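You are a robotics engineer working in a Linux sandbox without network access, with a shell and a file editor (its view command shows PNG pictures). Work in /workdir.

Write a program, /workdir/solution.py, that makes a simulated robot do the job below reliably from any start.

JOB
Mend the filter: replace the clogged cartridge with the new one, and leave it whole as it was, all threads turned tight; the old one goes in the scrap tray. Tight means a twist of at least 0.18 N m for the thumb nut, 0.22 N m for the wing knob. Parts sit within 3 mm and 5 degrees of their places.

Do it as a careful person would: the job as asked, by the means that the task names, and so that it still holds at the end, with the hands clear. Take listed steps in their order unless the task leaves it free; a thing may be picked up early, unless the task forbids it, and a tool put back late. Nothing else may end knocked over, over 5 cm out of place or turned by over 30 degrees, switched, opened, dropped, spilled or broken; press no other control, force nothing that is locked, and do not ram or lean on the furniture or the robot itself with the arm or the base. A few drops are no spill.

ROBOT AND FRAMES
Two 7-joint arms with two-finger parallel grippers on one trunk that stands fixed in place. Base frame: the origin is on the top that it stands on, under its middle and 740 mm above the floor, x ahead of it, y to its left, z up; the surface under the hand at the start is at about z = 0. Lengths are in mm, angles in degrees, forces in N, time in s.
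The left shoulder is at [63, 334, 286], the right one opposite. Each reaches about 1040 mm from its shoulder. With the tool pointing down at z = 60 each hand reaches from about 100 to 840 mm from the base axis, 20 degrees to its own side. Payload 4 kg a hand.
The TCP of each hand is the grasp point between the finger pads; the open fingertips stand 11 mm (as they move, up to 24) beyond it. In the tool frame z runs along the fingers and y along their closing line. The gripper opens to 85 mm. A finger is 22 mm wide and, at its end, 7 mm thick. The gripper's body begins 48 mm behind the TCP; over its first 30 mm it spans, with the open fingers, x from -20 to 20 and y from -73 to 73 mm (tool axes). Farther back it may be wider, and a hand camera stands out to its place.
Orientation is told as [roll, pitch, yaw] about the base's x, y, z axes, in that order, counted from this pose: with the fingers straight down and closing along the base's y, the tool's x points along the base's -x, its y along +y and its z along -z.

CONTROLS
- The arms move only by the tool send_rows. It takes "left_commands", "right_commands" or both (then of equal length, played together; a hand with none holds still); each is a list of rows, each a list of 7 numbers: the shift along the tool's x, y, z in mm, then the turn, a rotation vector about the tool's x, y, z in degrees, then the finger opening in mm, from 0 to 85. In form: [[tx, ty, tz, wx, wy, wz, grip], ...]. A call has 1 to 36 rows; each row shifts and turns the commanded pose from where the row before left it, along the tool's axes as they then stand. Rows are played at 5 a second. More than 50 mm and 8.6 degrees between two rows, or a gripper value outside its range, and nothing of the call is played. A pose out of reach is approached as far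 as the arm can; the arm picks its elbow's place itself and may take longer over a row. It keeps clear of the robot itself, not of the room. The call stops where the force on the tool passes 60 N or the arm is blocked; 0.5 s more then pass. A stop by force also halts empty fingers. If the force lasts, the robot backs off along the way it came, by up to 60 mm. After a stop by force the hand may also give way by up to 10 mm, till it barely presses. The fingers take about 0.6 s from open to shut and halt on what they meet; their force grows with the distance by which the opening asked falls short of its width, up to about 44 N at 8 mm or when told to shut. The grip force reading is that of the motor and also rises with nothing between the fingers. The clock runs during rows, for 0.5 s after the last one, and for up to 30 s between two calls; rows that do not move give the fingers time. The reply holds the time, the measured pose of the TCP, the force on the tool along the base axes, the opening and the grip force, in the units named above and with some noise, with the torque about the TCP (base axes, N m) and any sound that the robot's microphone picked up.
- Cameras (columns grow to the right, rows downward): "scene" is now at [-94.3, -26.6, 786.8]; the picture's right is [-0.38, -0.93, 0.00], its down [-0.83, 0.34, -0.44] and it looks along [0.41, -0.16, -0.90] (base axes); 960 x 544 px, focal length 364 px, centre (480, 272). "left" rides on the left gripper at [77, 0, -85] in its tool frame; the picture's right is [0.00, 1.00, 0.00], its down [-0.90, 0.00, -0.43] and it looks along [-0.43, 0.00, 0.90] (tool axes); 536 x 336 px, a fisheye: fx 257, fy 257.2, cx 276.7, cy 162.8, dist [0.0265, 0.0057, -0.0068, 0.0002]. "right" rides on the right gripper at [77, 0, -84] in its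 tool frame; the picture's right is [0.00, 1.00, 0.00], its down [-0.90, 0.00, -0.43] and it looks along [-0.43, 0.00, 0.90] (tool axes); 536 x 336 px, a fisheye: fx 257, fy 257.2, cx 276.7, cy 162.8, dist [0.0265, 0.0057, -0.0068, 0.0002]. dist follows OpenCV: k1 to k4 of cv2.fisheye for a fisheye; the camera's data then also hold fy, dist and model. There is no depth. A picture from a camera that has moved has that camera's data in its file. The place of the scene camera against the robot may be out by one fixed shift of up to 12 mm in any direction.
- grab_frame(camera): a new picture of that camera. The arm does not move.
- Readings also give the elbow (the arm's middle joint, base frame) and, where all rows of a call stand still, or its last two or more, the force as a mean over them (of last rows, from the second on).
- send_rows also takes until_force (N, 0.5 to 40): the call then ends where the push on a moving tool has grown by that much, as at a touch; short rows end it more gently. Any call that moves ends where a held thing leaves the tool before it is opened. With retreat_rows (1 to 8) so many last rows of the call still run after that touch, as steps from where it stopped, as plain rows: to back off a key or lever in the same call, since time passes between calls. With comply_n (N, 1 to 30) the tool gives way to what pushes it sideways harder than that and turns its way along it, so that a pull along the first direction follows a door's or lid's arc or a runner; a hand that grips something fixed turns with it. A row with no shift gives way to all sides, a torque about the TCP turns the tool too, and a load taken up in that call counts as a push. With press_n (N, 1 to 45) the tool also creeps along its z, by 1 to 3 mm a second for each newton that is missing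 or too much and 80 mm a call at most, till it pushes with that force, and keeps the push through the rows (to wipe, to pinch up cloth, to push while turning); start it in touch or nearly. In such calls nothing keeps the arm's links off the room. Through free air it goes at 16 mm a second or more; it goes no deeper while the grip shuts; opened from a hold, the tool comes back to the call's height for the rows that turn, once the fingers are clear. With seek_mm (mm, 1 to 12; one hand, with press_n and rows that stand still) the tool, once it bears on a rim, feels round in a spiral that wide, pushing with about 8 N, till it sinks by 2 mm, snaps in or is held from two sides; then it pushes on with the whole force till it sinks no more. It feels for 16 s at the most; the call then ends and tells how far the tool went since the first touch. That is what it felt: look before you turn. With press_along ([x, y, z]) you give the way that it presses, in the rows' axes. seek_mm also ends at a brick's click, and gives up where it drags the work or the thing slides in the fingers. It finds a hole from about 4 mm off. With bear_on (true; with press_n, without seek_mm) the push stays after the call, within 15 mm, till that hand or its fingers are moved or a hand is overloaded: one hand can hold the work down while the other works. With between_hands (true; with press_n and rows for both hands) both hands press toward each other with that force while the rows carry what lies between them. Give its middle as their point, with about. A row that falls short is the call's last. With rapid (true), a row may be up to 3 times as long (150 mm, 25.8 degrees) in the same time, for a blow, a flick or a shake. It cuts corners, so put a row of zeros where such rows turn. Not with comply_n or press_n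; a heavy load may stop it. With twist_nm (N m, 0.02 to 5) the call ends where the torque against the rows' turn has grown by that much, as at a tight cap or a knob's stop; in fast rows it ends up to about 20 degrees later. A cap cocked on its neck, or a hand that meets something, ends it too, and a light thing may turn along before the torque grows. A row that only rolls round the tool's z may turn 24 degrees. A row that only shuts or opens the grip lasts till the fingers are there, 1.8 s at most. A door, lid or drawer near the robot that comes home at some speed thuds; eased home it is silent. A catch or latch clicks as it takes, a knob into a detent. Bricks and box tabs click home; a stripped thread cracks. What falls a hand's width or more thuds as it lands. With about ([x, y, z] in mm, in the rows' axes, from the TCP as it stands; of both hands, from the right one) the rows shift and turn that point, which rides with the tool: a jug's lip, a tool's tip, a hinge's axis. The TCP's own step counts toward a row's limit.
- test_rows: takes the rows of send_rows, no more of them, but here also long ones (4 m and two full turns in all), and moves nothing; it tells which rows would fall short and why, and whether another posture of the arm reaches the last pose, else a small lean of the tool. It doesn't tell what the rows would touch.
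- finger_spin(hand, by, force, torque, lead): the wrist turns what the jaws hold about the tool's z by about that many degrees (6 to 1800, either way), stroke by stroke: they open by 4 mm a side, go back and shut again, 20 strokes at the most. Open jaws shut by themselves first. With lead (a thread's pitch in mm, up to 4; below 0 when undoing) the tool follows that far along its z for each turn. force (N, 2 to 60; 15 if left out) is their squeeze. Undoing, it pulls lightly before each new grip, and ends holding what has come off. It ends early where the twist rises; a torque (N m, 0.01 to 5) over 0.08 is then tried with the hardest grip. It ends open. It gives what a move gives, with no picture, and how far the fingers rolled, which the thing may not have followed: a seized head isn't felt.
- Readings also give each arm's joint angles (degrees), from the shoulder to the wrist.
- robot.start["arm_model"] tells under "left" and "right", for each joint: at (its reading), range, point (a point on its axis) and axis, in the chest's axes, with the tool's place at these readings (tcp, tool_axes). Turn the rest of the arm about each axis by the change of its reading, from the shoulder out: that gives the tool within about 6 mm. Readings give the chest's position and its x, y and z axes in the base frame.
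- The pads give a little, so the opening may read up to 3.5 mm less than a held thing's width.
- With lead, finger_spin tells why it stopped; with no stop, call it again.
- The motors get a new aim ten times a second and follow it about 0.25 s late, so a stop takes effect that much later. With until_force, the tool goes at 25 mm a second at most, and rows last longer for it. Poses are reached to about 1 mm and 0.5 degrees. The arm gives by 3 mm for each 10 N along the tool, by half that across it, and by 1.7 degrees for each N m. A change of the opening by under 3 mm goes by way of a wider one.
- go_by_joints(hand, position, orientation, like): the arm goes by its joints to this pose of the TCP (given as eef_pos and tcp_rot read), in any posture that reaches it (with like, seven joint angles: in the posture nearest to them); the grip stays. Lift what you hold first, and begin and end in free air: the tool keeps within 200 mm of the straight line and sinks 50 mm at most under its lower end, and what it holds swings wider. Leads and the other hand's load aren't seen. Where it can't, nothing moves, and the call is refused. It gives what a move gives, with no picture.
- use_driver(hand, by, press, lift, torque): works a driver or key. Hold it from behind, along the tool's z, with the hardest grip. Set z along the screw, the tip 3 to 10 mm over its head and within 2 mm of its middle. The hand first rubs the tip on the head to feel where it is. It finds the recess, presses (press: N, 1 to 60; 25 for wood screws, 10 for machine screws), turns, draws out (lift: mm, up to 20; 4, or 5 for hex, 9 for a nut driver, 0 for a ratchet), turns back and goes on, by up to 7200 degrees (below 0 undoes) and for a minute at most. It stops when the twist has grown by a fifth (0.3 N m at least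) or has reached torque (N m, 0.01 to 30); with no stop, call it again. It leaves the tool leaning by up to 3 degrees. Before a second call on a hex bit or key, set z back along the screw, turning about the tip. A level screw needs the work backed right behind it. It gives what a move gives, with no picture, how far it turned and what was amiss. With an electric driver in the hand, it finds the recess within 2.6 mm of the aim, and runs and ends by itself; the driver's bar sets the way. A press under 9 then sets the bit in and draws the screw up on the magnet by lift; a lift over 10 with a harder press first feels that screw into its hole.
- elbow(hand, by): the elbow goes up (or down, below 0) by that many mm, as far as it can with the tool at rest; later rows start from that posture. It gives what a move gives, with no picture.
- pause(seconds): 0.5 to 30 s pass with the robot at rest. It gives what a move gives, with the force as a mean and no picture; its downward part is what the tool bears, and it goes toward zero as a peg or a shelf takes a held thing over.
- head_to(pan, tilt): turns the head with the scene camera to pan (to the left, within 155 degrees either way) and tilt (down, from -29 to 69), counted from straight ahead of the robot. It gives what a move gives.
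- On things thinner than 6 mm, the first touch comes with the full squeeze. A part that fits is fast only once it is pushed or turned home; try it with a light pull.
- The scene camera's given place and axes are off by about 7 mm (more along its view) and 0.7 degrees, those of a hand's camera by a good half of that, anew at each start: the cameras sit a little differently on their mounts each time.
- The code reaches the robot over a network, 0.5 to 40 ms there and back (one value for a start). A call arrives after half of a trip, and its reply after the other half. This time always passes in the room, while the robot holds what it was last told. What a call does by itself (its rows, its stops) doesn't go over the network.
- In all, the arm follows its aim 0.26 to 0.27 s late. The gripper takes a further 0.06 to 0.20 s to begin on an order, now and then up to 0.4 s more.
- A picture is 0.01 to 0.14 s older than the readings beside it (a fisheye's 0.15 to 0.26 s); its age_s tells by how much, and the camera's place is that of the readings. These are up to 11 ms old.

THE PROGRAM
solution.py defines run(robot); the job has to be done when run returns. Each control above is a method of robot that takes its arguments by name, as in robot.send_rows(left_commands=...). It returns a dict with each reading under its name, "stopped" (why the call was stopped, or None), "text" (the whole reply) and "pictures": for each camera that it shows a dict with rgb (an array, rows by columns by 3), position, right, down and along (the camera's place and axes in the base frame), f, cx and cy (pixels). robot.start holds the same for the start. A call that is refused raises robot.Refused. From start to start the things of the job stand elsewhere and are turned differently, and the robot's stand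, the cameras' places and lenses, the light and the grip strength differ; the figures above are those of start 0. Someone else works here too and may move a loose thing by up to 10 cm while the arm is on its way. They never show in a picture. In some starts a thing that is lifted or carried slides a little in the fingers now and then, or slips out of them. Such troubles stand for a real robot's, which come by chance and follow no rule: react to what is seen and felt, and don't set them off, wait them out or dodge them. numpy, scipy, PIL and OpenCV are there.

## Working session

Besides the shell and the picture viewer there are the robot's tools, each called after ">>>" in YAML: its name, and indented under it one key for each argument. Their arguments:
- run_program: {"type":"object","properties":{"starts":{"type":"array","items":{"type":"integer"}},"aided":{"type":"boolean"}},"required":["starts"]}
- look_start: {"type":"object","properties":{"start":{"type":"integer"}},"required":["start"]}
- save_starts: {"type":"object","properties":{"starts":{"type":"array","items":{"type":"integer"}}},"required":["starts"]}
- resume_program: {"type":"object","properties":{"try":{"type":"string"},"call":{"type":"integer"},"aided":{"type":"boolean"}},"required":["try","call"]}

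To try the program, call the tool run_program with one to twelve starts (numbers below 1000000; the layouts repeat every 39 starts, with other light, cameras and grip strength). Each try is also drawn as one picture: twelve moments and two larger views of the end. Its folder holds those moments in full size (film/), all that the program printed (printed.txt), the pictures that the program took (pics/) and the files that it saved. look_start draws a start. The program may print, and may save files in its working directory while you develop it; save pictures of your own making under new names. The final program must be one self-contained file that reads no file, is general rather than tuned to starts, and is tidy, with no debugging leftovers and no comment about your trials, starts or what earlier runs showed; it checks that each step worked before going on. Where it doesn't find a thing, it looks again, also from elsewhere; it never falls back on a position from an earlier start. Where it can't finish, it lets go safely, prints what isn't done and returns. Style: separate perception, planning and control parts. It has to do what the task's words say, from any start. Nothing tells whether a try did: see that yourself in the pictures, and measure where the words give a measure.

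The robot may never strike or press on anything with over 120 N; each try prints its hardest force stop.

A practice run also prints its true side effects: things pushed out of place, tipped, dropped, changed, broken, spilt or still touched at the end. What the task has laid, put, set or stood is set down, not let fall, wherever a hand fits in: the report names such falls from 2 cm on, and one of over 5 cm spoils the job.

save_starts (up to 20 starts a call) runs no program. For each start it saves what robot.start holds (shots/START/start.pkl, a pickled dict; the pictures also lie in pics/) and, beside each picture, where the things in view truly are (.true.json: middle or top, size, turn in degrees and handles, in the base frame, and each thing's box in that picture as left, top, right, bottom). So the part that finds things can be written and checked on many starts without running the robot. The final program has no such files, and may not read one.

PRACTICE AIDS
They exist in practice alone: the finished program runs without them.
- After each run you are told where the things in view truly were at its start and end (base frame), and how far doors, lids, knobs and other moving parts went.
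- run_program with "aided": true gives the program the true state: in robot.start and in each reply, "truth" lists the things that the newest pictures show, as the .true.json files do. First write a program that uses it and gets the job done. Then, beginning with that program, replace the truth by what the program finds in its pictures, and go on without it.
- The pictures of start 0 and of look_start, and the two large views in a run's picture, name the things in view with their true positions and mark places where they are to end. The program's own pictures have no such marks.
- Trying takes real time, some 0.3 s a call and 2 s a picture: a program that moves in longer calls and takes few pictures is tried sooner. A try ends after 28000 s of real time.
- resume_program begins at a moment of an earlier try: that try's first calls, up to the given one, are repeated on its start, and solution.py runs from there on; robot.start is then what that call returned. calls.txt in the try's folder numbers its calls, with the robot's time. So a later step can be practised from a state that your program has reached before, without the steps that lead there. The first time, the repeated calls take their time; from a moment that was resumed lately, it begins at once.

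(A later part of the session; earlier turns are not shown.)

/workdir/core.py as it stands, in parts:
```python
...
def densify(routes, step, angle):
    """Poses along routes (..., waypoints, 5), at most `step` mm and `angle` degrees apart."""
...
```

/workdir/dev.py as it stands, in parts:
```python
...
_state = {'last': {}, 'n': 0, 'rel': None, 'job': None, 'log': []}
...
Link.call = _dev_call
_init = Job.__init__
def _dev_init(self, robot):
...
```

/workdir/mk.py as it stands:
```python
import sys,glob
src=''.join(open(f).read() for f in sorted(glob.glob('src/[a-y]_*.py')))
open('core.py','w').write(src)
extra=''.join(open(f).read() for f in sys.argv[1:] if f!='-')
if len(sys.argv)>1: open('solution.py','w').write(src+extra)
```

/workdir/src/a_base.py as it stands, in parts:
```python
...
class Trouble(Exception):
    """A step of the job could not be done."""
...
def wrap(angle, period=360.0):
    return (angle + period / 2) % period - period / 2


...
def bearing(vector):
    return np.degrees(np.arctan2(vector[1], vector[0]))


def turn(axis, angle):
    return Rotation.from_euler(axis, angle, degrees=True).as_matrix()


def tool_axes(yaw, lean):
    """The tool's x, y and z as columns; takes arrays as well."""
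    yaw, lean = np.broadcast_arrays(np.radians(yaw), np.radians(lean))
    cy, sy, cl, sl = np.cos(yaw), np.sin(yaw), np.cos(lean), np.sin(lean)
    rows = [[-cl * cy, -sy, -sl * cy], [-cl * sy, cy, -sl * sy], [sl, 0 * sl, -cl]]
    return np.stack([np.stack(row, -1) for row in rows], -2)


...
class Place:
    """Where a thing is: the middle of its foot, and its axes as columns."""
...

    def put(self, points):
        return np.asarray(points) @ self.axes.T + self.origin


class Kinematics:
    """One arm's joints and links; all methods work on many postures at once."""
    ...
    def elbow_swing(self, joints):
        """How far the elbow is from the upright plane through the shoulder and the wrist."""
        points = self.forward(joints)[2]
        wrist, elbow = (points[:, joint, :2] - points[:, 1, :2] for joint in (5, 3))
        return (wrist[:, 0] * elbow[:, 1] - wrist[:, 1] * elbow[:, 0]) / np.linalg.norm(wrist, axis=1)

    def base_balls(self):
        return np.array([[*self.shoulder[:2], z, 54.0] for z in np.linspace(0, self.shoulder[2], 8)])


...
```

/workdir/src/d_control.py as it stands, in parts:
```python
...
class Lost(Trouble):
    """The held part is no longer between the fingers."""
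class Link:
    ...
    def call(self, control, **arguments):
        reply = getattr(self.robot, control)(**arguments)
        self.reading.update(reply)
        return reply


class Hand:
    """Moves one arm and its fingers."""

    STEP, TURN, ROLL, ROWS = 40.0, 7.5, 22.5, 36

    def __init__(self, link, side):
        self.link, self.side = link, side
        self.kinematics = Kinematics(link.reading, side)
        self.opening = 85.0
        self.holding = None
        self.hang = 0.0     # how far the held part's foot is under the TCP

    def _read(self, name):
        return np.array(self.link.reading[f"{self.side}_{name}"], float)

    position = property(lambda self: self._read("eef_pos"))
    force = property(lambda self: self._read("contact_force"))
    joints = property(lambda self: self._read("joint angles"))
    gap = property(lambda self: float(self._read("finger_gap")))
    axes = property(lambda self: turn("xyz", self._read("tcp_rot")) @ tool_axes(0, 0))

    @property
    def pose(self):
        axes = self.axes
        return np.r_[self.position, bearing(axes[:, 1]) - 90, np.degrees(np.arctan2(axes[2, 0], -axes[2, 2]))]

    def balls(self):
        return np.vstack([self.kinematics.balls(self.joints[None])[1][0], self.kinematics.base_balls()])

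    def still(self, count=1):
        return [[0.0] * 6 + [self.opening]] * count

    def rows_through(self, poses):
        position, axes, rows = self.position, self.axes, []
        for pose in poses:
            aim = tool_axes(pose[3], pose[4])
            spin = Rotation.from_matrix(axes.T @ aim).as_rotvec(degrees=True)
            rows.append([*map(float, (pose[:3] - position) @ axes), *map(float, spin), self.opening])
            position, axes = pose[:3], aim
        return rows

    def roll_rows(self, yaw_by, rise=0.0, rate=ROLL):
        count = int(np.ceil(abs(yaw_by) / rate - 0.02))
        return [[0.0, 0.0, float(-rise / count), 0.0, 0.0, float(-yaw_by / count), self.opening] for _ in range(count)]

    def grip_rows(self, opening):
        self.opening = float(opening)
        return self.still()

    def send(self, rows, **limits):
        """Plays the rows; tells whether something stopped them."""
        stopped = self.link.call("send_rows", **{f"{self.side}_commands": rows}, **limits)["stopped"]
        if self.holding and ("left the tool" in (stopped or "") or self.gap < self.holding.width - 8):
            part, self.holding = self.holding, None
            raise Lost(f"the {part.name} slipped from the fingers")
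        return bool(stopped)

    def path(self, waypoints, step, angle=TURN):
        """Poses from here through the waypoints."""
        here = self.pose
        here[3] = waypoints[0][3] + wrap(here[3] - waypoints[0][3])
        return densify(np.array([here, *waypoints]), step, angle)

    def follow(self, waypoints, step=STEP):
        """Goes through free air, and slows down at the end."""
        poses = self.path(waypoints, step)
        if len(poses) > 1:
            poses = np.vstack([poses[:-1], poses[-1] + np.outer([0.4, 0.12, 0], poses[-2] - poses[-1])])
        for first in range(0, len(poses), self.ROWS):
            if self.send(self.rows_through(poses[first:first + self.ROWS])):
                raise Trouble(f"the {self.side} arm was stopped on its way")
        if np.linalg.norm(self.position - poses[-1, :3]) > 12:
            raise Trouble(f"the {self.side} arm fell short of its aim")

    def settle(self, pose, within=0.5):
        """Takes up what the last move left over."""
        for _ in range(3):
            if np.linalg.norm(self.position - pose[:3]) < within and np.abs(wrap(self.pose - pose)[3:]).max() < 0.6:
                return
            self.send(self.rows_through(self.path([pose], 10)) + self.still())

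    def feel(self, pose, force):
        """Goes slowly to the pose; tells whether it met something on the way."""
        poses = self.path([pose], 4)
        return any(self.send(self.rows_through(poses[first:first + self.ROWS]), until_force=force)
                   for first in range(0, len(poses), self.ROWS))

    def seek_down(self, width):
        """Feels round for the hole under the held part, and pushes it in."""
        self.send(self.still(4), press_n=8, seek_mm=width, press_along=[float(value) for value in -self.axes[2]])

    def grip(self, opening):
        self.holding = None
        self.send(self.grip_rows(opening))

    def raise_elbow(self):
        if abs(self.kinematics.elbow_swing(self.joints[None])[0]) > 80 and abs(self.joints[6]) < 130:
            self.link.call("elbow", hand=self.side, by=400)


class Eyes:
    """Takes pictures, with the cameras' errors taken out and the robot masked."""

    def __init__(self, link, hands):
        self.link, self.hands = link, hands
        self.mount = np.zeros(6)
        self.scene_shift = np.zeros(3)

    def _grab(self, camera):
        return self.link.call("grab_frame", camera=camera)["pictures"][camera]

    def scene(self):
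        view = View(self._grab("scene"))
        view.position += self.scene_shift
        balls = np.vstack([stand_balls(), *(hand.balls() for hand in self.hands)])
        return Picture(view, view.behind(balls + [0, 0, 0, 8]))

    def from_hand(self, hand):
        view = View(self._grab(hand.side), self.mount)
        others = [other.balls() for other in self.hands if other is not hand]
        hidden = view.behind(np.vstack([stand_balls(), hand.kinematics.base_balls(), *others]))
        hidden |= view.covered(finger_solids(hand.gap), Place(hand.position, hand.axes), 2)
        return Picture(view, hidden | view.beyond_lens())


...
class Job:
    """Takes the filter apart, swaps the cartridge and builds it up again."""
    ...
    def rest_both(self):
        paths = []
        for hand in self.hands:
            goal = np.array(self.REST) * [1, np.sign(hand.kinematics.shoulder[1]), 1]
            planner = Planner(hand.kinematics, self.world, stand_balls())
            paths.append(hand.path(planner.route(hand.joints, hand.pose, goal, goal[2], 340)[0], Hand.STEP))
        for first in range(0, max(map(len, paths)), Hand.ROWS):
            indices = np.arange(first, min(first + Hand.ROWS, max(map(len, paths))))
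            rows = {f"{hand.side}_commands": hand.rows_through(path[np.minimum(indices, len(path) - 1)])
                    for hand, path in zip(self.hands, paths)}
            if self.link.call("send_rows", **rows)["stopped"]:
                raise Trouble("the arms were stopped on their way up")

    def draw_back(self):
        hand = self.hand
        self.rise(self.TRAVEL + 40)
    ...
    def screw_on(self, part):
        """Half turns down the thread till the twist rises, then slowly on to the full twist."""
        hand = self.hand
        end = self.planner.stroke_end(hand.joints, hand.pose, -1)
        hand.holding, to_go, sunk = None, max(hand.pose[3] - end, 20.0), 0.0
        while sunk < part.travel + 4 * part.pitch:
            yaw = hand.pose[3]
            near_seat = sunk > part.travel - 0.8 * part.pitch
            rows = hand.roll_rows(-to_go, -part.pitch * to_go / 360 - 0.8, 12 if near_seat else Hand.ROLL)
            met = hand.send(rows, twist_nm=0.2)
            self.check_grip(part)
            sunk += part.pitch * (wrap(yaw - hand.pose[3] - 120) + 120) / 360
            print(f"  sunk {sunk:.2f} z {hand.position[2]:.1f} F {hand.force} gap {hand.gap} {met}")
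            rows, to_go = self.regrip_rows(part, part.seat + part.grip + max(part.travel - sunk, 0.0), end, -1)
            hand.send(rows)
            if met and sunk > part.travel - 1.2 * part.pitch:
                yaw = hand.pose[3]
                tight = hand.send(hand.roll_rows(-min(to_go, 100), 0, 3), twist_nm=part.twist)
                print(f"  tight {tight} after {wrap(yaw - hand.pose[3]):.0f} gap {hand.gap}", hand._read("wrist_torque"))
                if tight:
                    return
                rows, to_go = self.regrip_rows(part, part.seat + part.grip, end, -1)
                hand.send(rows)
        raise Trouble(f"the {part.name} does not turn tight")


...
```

```bash
cd /workdir; cat t_util.py; echo ------; cat t5.py; echo ------; cat exp.py; echo -----; cat runs/025_start0/printed.txt | cut -c1-250; cat runs/025_start0/calls.txt | tail -30 | cut -c1-300
```

```text
import json,pickle,numpy as np
from core import *
def start(s): return pickle.load(open(f'shots/{s}/start.pkl','rb'))
def truths(s):
    th={}
    for c in ('scene','left','right'):
        for t in json.load(open(f'shots/{s}/pics/000_{c}.true.json'))['things']:
            if 'centre' in t: th.setdefault(t['name'],t)
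    return th
def robot_balls(d):
    B=[stand_balls()]
    for h in ('left','right'):
        K=Kinematics(d,h); B+= [K.balls(np.array([d[h+'_joint angles']]))[1][0],K.base_balls()]
    return np.vstack(B)
def tool_of(pic):
    ax=np.array([pic['right'],pic['down'],pic['along']],float)
    loc=np.array([[0,1,0],[-.9025,0,-.4306],[-.4306,0,.9025]])
    R=ax.T@loc; p=np.array(pic['position'])-R@[76.4,0.4,-84.7]
    return Place(p,R)
def handpic(f,gap=85,mount=np.zeros(6)):
    d=pickle.load(open(f,'rb')); pic=d['pic']; r=d['r']
    gap=r.get('left_finger_gap',gap)
    v=View(pic,mount); T=tool_of(pic)
    hid=v.covered(finger_solids(gap),T,2)
    return Picture(v,hid),T
def draw(P,items,centre=None,half=70,k=3,gamma=.7):
    v=P.view; im=(255*(v.rgb/255)**gamma).astype(np.uint8)
    im[P.hidden]=im[P.hidden]*.7+np.array([0,0,70])
    im=cv2.resize(im,None,fx=k,fy=k,interpolation=cv2.INTER_CUBIC)
    for solids,place in items:
        pts,_=v.contour(solids,place)
        for u in (v.project(place.put(pts))+.5)*k-.5: cv2.circle(im,tuple(int(round(x)) for x in u),1,(0,255,0),-1) if k>2 else cv2.circle(im,tuple(int(round(x)) for x in u),0,(0,255,0),-1)
    if centre is not None:
        u=(v.project(centre)*k).astype(int); h=half*k
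        im=cv2.copyMakeBorder(im,h,h,h,h,cv2.BORDER_CONSTANT); u=np.clip(u,0,[v.size[0]*k,v.size[1]*k]); im=im[u[1]:u[1]+2*h,u[0]:u[0]+2*h]
    return im
from cam import save
np.set_printoptions(precision=2,suppress=True,linewidth=200)
------
from t_util import *
d=start(0)
for h in ('left','right'):
    K=Kinematics(d,h); print(h,K.directions[6],K.zero)
    q=K.zero[None]; p0=np.array([*d[h+'_eef_pos'],0,0.])
    for p in densify(np.array([p0,[380,-320,450,-60,0] if h=='right' else [380,320,450,-60,0]]),20,8):
        q=K.follow(K.follow(q,p[None]),p[None]); print(p,q[0].round(),K.elbow_swing(q))
------
def run(robot):
    A=Arm(robot,'left'); A.grip=60
    S={'p':np.array([214.71,1.29,143.]),'R':rot(0,0,90)}
    def err(tag):
        print(tag,A.r['clock'],'err',(A.p-S['p']).round(1),np.degrees(Rot.from_matrix(A.R@S['R'].T).as_rotvec()).round(1),'F',A.r['left_contact_force'],A.r['stopped'] and 'STOP')
    def raw(rows,tag,**k):
        A.r=robot.send_rows(left_commands=rows,**k)
        for r in rows:
            S['p']=S['p']+S['R']@r[:3]; S['R']=S['R']@Rot.from_rotvec(r[3:6],degrees=True).as_matrix()
        err(tag)
    def to(p,R,tag,step=40,tail=[],**k):
        p=np.array(p,float); w=Rot.from_matrix(S['R'].T@R).as_rotvec(); n=int(max(1,np.ceil(np.linalg.norm(p-S['p'])/step),np.ceil(np.degrees(np.linalg.norm(w))/8)))
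        Rc=S['R']; rows=[]
        for i in range(n):
            rows.append([*map(float,Rc.T@(p-S['p'])/n),*map(float,np.degrees(w)/n),A.grip]); Rc=Rc@Rot.from_rotvec(w/n).as_matrix()
        raw(rows+tail,tag,**k)
    z=lambda d=0:[0,0,d,0,0,0,A.grip]
    def sync(): S['p']=A.p; S['R']=A.R
    raw([z()],'open')
    to([215,0,220],rot(0,0,90),'up'); raw([z()]*2,' zeros'); raw([z(.02),z(-.02)],' .02'); raw([z(.2),z(-.2)],' .2'); raw([z(.5),z(-.5)],' .5')
    to([350,160,150],lean(130,35),'fast'); raw([z()]*2,' zeros'); raw([z(.02),z(-.02)],' .02'); raw([z(.2),z(-.2)],' .2'); raw([z(.5),z(-.5)],' .5')
    to([215,0,220],rot(0,0,60),'fast+zeros',tail=[z()]*2); raw([z(.2),z(-.2)],' .2')
    to([350,160,150],lean(130,35),'fast+tail',tail=[z(.2),z(-.2)]); raw([z(.2),z(-.2)],' .2')
    to([215,0,220],rot(0,0,60),'fast+tail',tail=[z(.2),z(-.2)])
    to([215,0,170],rot(0,0,60),'slow',step=12); to([215,0,220],rot(0,0,60),'slow',step=12)
    A.r=robot.elbow(hand='left',by=-30); err('elbow'); to([215,0,200],rot(0,0,60),'slow',step=8)
    A.r=robot.elbow(hand='left',by=300); err('elbow'); to([215,0,220],rot(0,0,60),'slow',step=8)
    to([330,120,60],rot(0,0,120),'fast',tail=[z(.2),z(-.2)])
    to([330,120,30],rot(0,0,120),'slow',step=10)
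    for k in range(3):
        to([330,120,5],rot(0,0,120),'touch',step=4,until_force=4); print('   at',A.p); sync()
        to(A.p+[0,0,15],A.R,'rise from measured',step=5); raw([z(.2),z(-.2)],' .2')
-----
open 47.2 err [ 0.2  0.8 -0.5] [-0.3  0.  -0.1] F [-0.6, 0.2, 0.6] None
up 48.1 err [-1.9  2.  -0.1] [-0.6 -0.1 -0.1] F [0.1, -0.3, -0.1] None
 zeros 49.1 err [-1.6  2.2 -0.8] [-0.3  0.  -0.1] F [0.9, 0.1, -0.8] None
 .02 50.0 err [-1.6  2.2 -0.8] [-0.3  0.  -0.1] F [0.4, -0.2, 0.8] None
 .2 51.0 err [-1.7  1.  -0.8] [-0.4  0.  -0.1] F [0.2, -0.1, 0.5] None
 .5 51.9 err [-1.3  0.7 -1.3] [-0.3  0.  -0.1] F [0.7, 0.4, 0.1] None
fast 54.7 err [-26.  -28.5  10.6] [ 5.7  2.4 -6.8] F [-0.7, 0.3, 0.6] None
 zeros 55.7 err [-26.  -28.7  10.7] [ 5.6  2.4 -6.9] F [0.6, -0.1, 0.3] None
 .02 56.6 err [-26.  -28.7  10.7] [ 5.6  2.4 -6.9] F [0.4, 0.5, -0.6] None
 .2 57.6 err [-25.1 -28.6  10.4] [ 5.6  2.4 -6.8] F [0.3, 0.4, 0.4] None
 .5 58.5 err [-23.8 -28.5  10.5] [ 5.6  2.4 -6.8] F [0.1, -1.2, -0.1] None
fast+zeros 61.9 err [-40.6 -19.1   0.7] [ 5.6  1.9 -6.7] F [-0.1, 0.4, 0.0] None
 .2 62.9 err [-41.5 -17.7   0.9] [ 5.5  1.9 -6.7] F [-0.3, 0.2, -0.5] None
fast+tail 66.2 err [-24.5 -28.6  11.5] [ 5.8  2.2 -6.8] F [0.2, 0.4, -0.3] None
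 .2 67.2 err [-24.5 -28.6  12.5] [ 5.8  2.2 -6.8] F [-0.4, -0.6, -0.6] None
fast+tail 70.6 err [-39.9 -15.7   1.1] [ 5.9  2.1 -6.9] F [0.6, 0.7, -0.3] None
slow 72.2 err [-42.8 -11.8   2.2] [ 5.9  2.1 -6.9] F [-0.6, -0.3, -0.3] None
slow 73.8 err [-41.5 -16.7   2. ] [ 5.8  2.1 -6.9] F [0.4, -0.3, 0.1] None
elbow 75.8 err [-41.4 -16.6   1.6] [ 5.8  2.1 -6.9] F [-0.1, -0.8, 0.4] None
slow 76.9 err [-41.8 -15.8   0.9] [ 6.   2.2 -6.9] F [0.7, 0.5, 0.9] None
elbow 78.7 err [-41.7 -15.7   1.3] [ 5.8  2.1 -6.9] F [0.5, 0.4, 0.8] None
slow 79.8 err [-40.9 -16.5   1.4] [ 5.8  2.1 -6.9] F [0.8, 0.1, 0.4] None
fast 82.4 err [-31.2 -15.4   9.7] [ 5.6  1.9 -6.9] F [-0.1, -0.1, 0.4] None
slow 83.7 err [-31.9 -12.7   9.9] [ 5.6  1.9 -6.9] F [0.4, 0.6, -0.5] None
touch 85.7 err [-33.1 -11.2  15.3] [ 5.6  2.  -6.9] F [0.3, 0.5, 1.1] STOP
   at [296.9 108.8  20.3]
rise from measured 86.8 err [-0.8  0.9  0.6] [ 0.  -0.1 -0. ] F [-0.5, -0.4, 0.1] None
 .2 87.8 err [0.4 1.2 0.5] [ 0.  -0.1 -0. ] F [-0.2, 0.4, -0.8] None
touch 90.0 err [-15.4  -4.1  14.6] [ 3.   1.3 -3. ] F [-0.8, 0.1, 0.2] STOP
   at [314.6 115.9  19.6]
rise from measured 91.1 err [ 0.2 -0.8  0.1] [-0.5 -0.   0. ] F [-0.8, 0.4, 0.1] None
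 .2 92.1 err [ 0.2 -0.8  0.1] [-0.5 -0.   0. ] F [0.2, 0.7, 0.0] None
touch 94.0 err [-7.4 -3.3 14.1] [ 0.4  0.  -1.2] F [0.2, 0.0, 0.5] STOP
   at [322.6 116.7  19.1]
rise from measured 95.1 err [ 0.3 -0.5  0.4] [ 0.  -0.1  0.5] F [0.4, 0.5, -0.4] None
 .2 96.1 err [ 0.2 -0.2  1.3] [ 0.  -0.1  0.5] F [-0.1, 0.8, -0.5] None
30 50.0 s send_rows
31 51.0 s send_rows
32 51.9 s send_rows
33 54.7 s send_rows
34 55.7 s send_rows
35 56.6 s send_rows
36 57.6 s send_rows
37 58.5 s send_rows
38 61.9 s send_rows
39 62.9 s send_rows
40 66.2 s send_rows
41 67.2 s send_rows
42 70.6 s send_rows
43 72.2 s send_rows
44 73.8 s send_rows
45 75.8 s elbow
46 76.9 s send_rows
47 78.7 s elbow
48 79.8 s send_rows
49 82.4 s send_rows
50 83.7 s send_rows
51 85.7 s send_rows
52 86.8 s send_rows
53 87.8 s send_rows
54 90.0 s send_rows
55 91.1 s send_rows
56 92.1 s send_rows
57 94.0 s send_rows
58 95.1 s send_rows
59 96.1 s send_rows
```

```bash
cd /workdir; cat lib0.py; cat runs/023_start0/printed.txt | cut -c1-220; cat t3.py; cat t4.py
```

```text
import numpy as np, pickle
from scipy.spatial.transform import Rotation as Rot
from PIL import Image
R0=np.diag([-1.,1,-1])
def rot(r,p,y): return Rot.from_euler('xyz',[r,p,y],degrees=True).as_matrix()@R0
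def brief(r,h):
    c=lambda v:' '.join(map(str,v))
    return f"t={r['clock']} p={c(r[h+'_eef_pos'])} r={c(r[h+'_tcp_rot'])} F={c(r[h+'_contact_force'])} T={c(r[h+'_wrist_torque'])} gap={r[h+'_finger_gap']} gf={r[h+'_gripper_force']} q7={r[h+'_joint angles'][6]} {'STOP' if r['stopped'] else ''}"
def extra(r):
    return [l for l in r['text'].split('\n') if not l.startswith(('left_','right_','chest','head','clock','left joints','right joints'))]
class Arm:
    def __init__(s,robot,h):
        s.robot=robot; s.h=h; s.r=robot.start; s.grip=85.; s.n=0
    @property
    def p(s): return np.array(s.r[s.h+'_eef_pos'])
    @property
    def R(s): return rot(*s.r[s.h+'_tcp_rot'])
    def rows(s,p,R,step=40,ang=8):
        p0,Rc=s.p,s.R
        w=Rot.from_matrix(Rc.T@R).as_rotvec()
        n=int(max(1,np.ceil(np.linalg.norm(p-p0)/step),np.ceil(np.degrees(np.linalg.norm(w))/ang)))
        out=[]
        for i in range(n):
            t=Rc.T@(p-p0)/n
            out.append([*map(float,t),*map(float,np.degrees(w)/n),float(s.grip)])
            Rc=Rc@Rot.from_rotvec(w/n).as_matrix()
        return out
    def send(s,rows,**k):
        for i in range(0,len(rows),36):
            s.r=s.robot.send_rows(**{s.h+'_commands':rows[i:i+36]},**k)
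            print(brief(s.r,s.h),str(extra(s.r) or '')[:150])
            if s.r['stopped']: break
        return s.r
    def move(s,p,R=None,step=40,**k):
        return s.send(s.rows(np.array(p,float),s.R if R is None else R,step),**k)
    def setgrip(s,g):
        s.grip=g; return s.send([[0,0,0,0,0,0,g]])
    def call(s,name,**k):
        s.r=getattr(s.robot,name)(**k); print(name,k,brief(s.r,s.h),extra(s.r)); return s.r
    def snap(s,name,cam=None):
        cam=cam or s.h
        r=s.robot.grab_frame(camera=cam)
        pic=r['pictures'][cam]
        pickle.dump({'pic':pic,'r':{k:v for k,v in r.items() if k!='pictures'}},open(name+'.pkl','wb'))
        Image.fromarray(np.asarray(pic['rgb'])).save(name+'.png')
        return pic
def truth(r,name):
    for t in r['truth']:
        if t['name']==name and 'centre' in t: return t
def tr(r,*names):
    return [(t['name'],t['centre'],t['yaw'],t['tilt']) for t in r['truth'] if 'centre' in t and (not names or t['name'] in names)]
def go(A,p,R=None,**k):
    A.move(p,R,**k)
    if np.linalg.norm(A.p-p)>0.7: A.move(p,R)
def allt(robot,*n):
    r=robot.grab_frame(camera='left');print(tr(r,*n))
def lean(yaw,t): return rot(0,0,yaw)@Rot.from_euler('y',t,degrees=True).as_matrix()
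find the filter (0 s)
  scene: scrap tray [ 270. -310.] 0.77
  scene: new cartridge [ 387. -136.] 0.92
  route to [209.  10. 200.] yaw 135 lean 0 cost 8
  route to [222.  -1. 190.] yaw 76 lean 35 cost 57
  filter [214.71   1.29] knob 89.9 mount [ 1.58  1.28 -1.25  0.37  0.11  0.04] 0.75
  scene: scrap tray [ 276. -319.] 0.77
  scene: new cartridge [ 392. -145.] 0.92
take off the wing knob (30 s)
  route to [215.   1. 143.] yaw 90 lean 0 cost 9
    [call 27 t=45.6] in hand wing knob: [ -1.8   0.1 -15.    0. ] tcp z 143.0 gap 20.0
  risen 0.25 z 143.0 F [-1.8 -1.8 -2.5] gap 20.0
  risen 0.75 z 144.9 F [-3.5 -6.7 -4.9] gap 20.0
  risen 1.25 z 146.4 F [ -4.6 -10.5  -7.5] gap 20.0
  risen 1.75 z 147.0 F [ -9.7 -12.4  -0.7] gap 20.0
  risen 2.25 z 147.0 F [-20.  -15.7  -7.6] gap 18.8
Stopped: the fingers do not hold the wing knob. Not done: take off the wing knob; take off the bowl; take off the thumb nut; put the clogged cartridge in the scrap tray; fit the new cartridge; turn the thumb nut tight; f
real time 116 calls 33
from t_util import *
import time
Ps=[]
for i in range(6):
    P,T=handpic(f'runs/004_start0/a{i}.pkl'); f=P.find_filter(); print(i,T.origin,T.yaw,f and (f.xy,f.yaw)); Ps.append(P)
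t=time.time()
pl,ky,m,q=calibrate(Ps,f); print(pl.xy,pl.yaw,ky,m,q,time.time()-t)
save([draw(P,[([box(*PLATE[:2],0,PLATE[2])],pl),(KNOB.solids,Place.upright(pl.xy,116,ky))],[215,0,70],half=120,k=2) for P in Ps],cols=3)
# offline walk through the itinerary with the arm model
from t_util import *
import time,sys
def sim(K,q,route):
    q=q[None]
    for p in densify(np.array(route),10,4): q=K.follow(q,p[None])
    return K.follow(q,p[None])[0]
def up(K,q,pose):
    q=q[None]
    for _ in range(200):
        tcp,ax,P,D=K.forward(q); J=np.concatenate([np.cross(D,tcp[:,None]-P)/1000,D],2)[0].T
        n=np.linalg.svd(J)[2][-1]; g=np.cross(D[0,:3],P[0,3]-P[0,:3])[:,2]@n[:3]
        if abs(g)<15: break
        q2=K.follow(q+2*np.sign(g)*n,pose[None])
        if (q2<K.limits[:,0]).any() or (q2>K.limits[:,1]).any(): break
        q=q2
    return q[0]
def pose_of(d,h): return np.array([*d[h+'_eef_pos'],d[h+'_tcp_rot'][2],0.])
for s in (map(int,sys.argv[1:]) if sys.argv[1:] else range(39)):
    d=start(s); th=truths(s); t0=time.time()
    v=View(d['pictures']['scene']); B=robot_balls(d); B[:,3]+=12; P=Picture(v,v.behind(B))
    f=P.find_filter(); v.position[:2]+=th['wing knob']['centre'][:2]-f.xy; P=Picture(v,v.behind(B)); f=P.find_filter()
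    Ks={h:Kinematics(d,h) for h in ('left','right')}; rest={}
    for h,sg in (('left',1),('right',-1)):
        pl=Planner(Ks[h],World(),stand_balls()); q=np.array(d[h+'_joint angles'])
        r,c=pl.route(q,pose_of(d,h),[380,sg*320,450],450,0); rest[h]=(sim(Ks[h],q,r),r[-1],c)
    res=[]
    for h,o in (('left','right'),('right','left')):
        if h=='left' and f.xy[0]>450: continue
        W=World(); W.filter=f
        W.loose[TRAY]=P.find(TRAY,W.things())[0]; W.loose[NEW]=Place.upright(th['new cartridge']['centre'])
        W.table=TableMap(P,W.things(),f.xy)
        K=Ks[h]; pl=Planner(K,W,np.vstack([stand_balls(),Ks[o].base_balls(),Ks[o].balls(rest[o][0][None])[1][0]]))
        q,here,_=rest[h]; log=[]
        def go(name,goal,hover,travel,**k):
            global q,here
            if abs(K.elbow_swing(q[None])[0])>80 and abs(q[6])<130: q=up(K,q,here)
            r,c=pl.route(q,here,goal,hover,travel,**k); q=sim(K,q,r); here=r[-1]; log.append((name,int(c),pl.why))
        def strokes(way):
            global q,here
            e=pl.stroke_end(q,here,way); r=np.array([here,[*here[:3],e,0],[*here[:3],e-way*180,0],[*here[:3],e,0]]); c=pl.costs(q,r[None],('filter',))[0]; q=sim(K,q,r); here=r[-1]; log.append(('str',int(c),pl.dbg[0].round().astype(int).tolist()))
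        F=('filter',); spots={}
        go('f',[*f.xy,143],200,300,without=F)
        for p in (KNOB,BOWL,NUT):
            tv=250 if p is BOWL else 190
            go('f',[*f.xy,p.seat+p.grip],190,190,without=F,yaws=f.yaw+180*np.arange(-3,4) if p is KNOB else None)
            if p.pitch: strokes(1)
            W.fitted.discard(p); S=pl.parking_spots(p); C=[]
            for x in S:
                if all(np.linalg.norm(x-y)>60 for _,y in C):
                    C.append((pl.route(q,here,[*x,p.grip],p.grip+15,tv)[1],x))
                    if C[-1][0]<150 or len(C)>5: break
            sp=min(C,key=lambda c:c[0])[1]; spots[p]=sp
            go('park',[*sp,p.grip],p.grip+15,tv); W.loose[p]=Place.upright(sp,0,here[3])
        go('old',[*f.xy,62],175,190,leans=(35,),without=F); W.fitted.discard(OLD)
        go('tray',[*W.loose[TRAY].xy,31],110,190,leans=(35,45,55),yaws=W.loose[TRAY].yaw+90*np.arange(-6,7),without=(TRAY,)); log.append(here[4])
        go('new',[*W.loose[NEW].xy,27],125,190,leans=(35,),without=(NEW,)); del W.loose[NEW]
        go('seat',[*f.xy,62],175,190,leans=(35,),without=F); W.fitted.add(NEW)
        for p in (NUT,BOWL,KNOB):
            go('get',[*spots[p],p.grip],125,190,without=(p,),yaws=W.loose[p].yaw+180*np.arange(-3,4) if p is KNOB else None); del W.loose[p]
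            go('f',[*f.xy,p.seat+p.grip],190,250 if p is BOWL else 190,without=F); W.fitted.add(p)
            if p.pitch: strokes(-1)
        res.append((sum(l[1] for l in log if type(l)==tuple),h[0],int(rest[h][2]),[l for l in log if type(l)==tuple and l[1]>300],[l for l in log if type(l)!=tuple][0],[list(map(int,x)) for x in spots.values()] if len(sys.argv)>1 else '',))
    res.sort(); print(s,*res[0],'| other',*(res[-1] if res[0][0]>2000 else res[-1][:1]),flush=True)
```

```bash
cd /workdir; python3 - <<'EOF'
import re
s=open('src/d_control.py').read()
a=s.index('class Hand:'); b=s.index('class Eyes:')
new='''class Hand:
    """Moves one arm and its fingers. Rows count from the commanded pose, which `aim` keeps track of."""

    STEP, TURN, ROLL, ROWS = 40.0, 7.5, 22.5, 36

    def __init__(self, link, side):
        self.link, self.side = link, side
        self.kinematics = Kinematics(link.reading, side)
        self.aim = self.place
        self.opening = 85.0
        self.holding = None
        self.hang = 0.0     # how far the held part's foot is under the TCP

    def _read(self, name):
        return np.array(self.link.reading[f"{self.side}_{name}"], float)

    position = property(lambda self: self._read("eef_pos"))
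    force = property(lambda self: self._read("contact_force"))
    torque = property(lambda self: self._read("wrist_torque"))
    joints = property(lambda self: self._read("joint angles"))
    gap = property(lambda self: float(self._read("finger_gap")))
    place = property(lambda self: Place(self.position, turn("xyz", self._read("tcp_rot")) @ tool_axes(0, 0)))
    pose = property(lambda self: self.aim.tool_pose)

    def balls(self):
        return np.vstack([self.kinematics.balls(self.joints[None])[1][0], self.kinematics.base_balls()])

    def still(self, count=1):
        return [[0.0] * 6 + [self.opening]] * count

    def rows_through(self, poses):
        last, rows = self.aim, []
        for pose in poses:
            place = Place(np.array(pose[:3], float), tool_axes(pose[3], pose[4]))
            spin = Rotation.from_matrix(last.axes.T @ place.axes).as_rotvec(degrees=True)
            rows.append([*map(float, (place.origin - last.origin) @ last.axes), *map(float, spin), self.opening])
            last = place
        return rows

    def roll_rows(self, yaw_by, rise=0.0, rate=ROLL):
        count = int(np.ceil(abs(yaw_by) / rate - 0.02))
        return [[0.0, 0.0, float(-rise / count), 0.0, 0.0, float(-yaw_by / count), self.opening] for _ in range(count)]

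    def grip_rows(self, opening):
        self.opening = float(opening)
        return self.still()

    def played(self, rows, stopped):
        """Moves the aim on by the rows; after a stop or a shortfall it begins anew where the tool is."""
        for row in rows:
            spin = Rotation.from_rotvec(row[3:6], degrees=True).as_matrix()
            self.aim = Place(self.aim.put(row[:3]), self.aim.axes @ spin)
        shift, angle = self.aim.apart(self.place)
        if stopped or shift > 7 or angle > 3.5:
            self.aim = self.place

    def send(self, rows, **limits):
        """Plays the rows; tells whether something stopped them."""
        stopped = self.link.call("send_rows", **{f"{self.side}_commands": rows}, **limits)["stopped"]
        self.played(rows, stopped or "press_n" in limits)
        if self.holding and ("left the tool" in (stopped or "") or self.gap < self.holding.width - 8):
            part, self.holding = self.holding, None
            raise Lost(f"the {part.name} slipped from the fingers")
        return bool(stopped)

    def path(self, waypoints, step, angle=TURN):
        """Poses from here through the waypoints."""
        here = self.pose
        here[3] = waypoints[0][3] + wrap(here[3] - waypoints[0][3])
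        return densify(np.array([here, *waypoints]), step, angle)

    def follow(self, waypoints, step=STEP):
        """Goes through free air, and slows down at the end."""
        poses = self.path(waypoints, step)
        if len(poses) > 1:
            poses = np.vstack([poses[:-1], poses[-1] + np.outer([0.4, 0.12, 0], poses[-2] - poses[-1])])
        for _ in range(len(poses) // self.ROWS + 4):
            if self.send(self.rows_through(poses[:self.ROWS])):
                raise Trouble(f"the {self.side} arm was stopped on its way")
            last, poses = poses[:self.ROWS][-1], poses[self.ROWS:]
            if np.abs(wrap(self.pose - last)).max() > 0.5:
                poses = np.vstack([self.path([last], step / 2, self.TURN / 2), poses])
            elif not len(poses):
                return
        raise Trouble(f"the {self.side} arm fell short of its aim")

    def settle(self, pose, within=0.6):
        """In free air: goes to the pose, and takes up what the move leaves over."""
        goal = Place(np.array(pose[:3], float), tool_axes(pose[3], pose[4]))
        if max(goal.apart(self.aim)) > 0.3:
            self.send(self.rows_through(self.path([pose], 8, 4)))
        for _ in range(3):
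            shift, angle = goal.apart(self.place)
            if shift < within and angle < max(within, 0.8):
                return
            self.aim = self.place
            self.send(self.rows_through(self.path([pose], 8, 4)))

    def feel(self, pose, force):
        """Goes slowly to the pose; tells whether it met something on the way."""
        poses = self.path([pose], 4)
        return any(self.send(self.rows_through(poses[first:first + self.ROWS]), until_force=force)
                   for first in range(0, len(poses), self.ROWS))

    def seek_down(self, width):
        """Feels round for the hole under the held part, and pushes it in."""
        self.send(self.still(4), press_n=8, seek_mm=width, press_along=[float(value) for value in -self.aim.axes[2]])

    def grip(self, opening):
        self.holding = None
        self.send(self.grip_rows(opening))

    def raise_elbow(self):
        if abs(self.kinematics.elbow_swing(self.joints[None])[0]) > 80 and abs(self.joints[6]) < 130:
            self.link.call("elbow", hand=self.side, by=400)


'''
s=s[:a]+new+s[b:]
s=s.replace("Place(hand.position, hand.axes), 2)","hand.place, 2)")
s=s.replace('''            if self.link.call("send_rows", **rows)["stopped"]:
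                raise Trouble("the arms were stopped on their way up")
''','''            if self.link.call("send_rows", **rows)["stopped"]:
                raise Trouble("the arms were stopped on their way up")
            for hand in self.hands:
                hand.played(rows[f"{hand.side}_commands"], False)
''')
s=s.replace('hand._read("wrist_torque")','hand.torque')
open('src/d_control.py','w').write(s)
s=open('src/a_base.py').read()
s=s.replace('''    def put(self, points):
        return np.asarray(points) @ self.axes.T + self.origin
''','''    @property
    def tool_pose(self):
        axes = self.axes
        return np.r_[self.origin, bearing(axes[:, 1]) - 90, np.degrees(np.arctan2(axes[2, 0], -axes[2, 2]))]

    def put(self, points):
        return np.asarray(points) @ self.axes.T + self.origin

    def apart(self, other):
        """The distance and the angle between two places."""
        angle = Rotation.from_matrix(self.axes.T @ other.axes).magnitude()
        return np.linalg.norm(self.origin - other.origin), np.degrees(angle)
''')
open('src/a_base.py','w').write(s)
s=open('dev.py').read()
s=s.replace("_init = Job.__init__",'''_played = Hand.played
def _dev_played(self, rows, stopped):
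    aim = self.aim
    for row in rows:
        aim = Place(aim.put(row[:3]), aim.axes @ Rotation.from_rotvec(row[3:6], degrees=True).as_matrix())
    shift, angle = aim.apart(self.place)
    if not stopped and (shift > 4 or angle > 2):
        print(f"    [call {_state['n']}] {self.side} off aim {shift:.1f} mm {angle:.1f} deg, {len(rows)} rows, q {self.joints}", [l[:300] for l in self.link.reading['text'].split('\\n') if not l.startswith(('left_','right_','chest','head','clock'))])
    _played(self, rows, stopped)
Hand.played = _dev_played
_init = Job.__init__''')
open('dev.py','w').write(s)
EOF
cat > only_survey.py <<'EOF'
Job.steps = lambda self: [("find the filter", self.survey)]
EOF
python3 mk.py dev.py only_survey.py; python3 -c "import solution"
```

```text
(no output)
```

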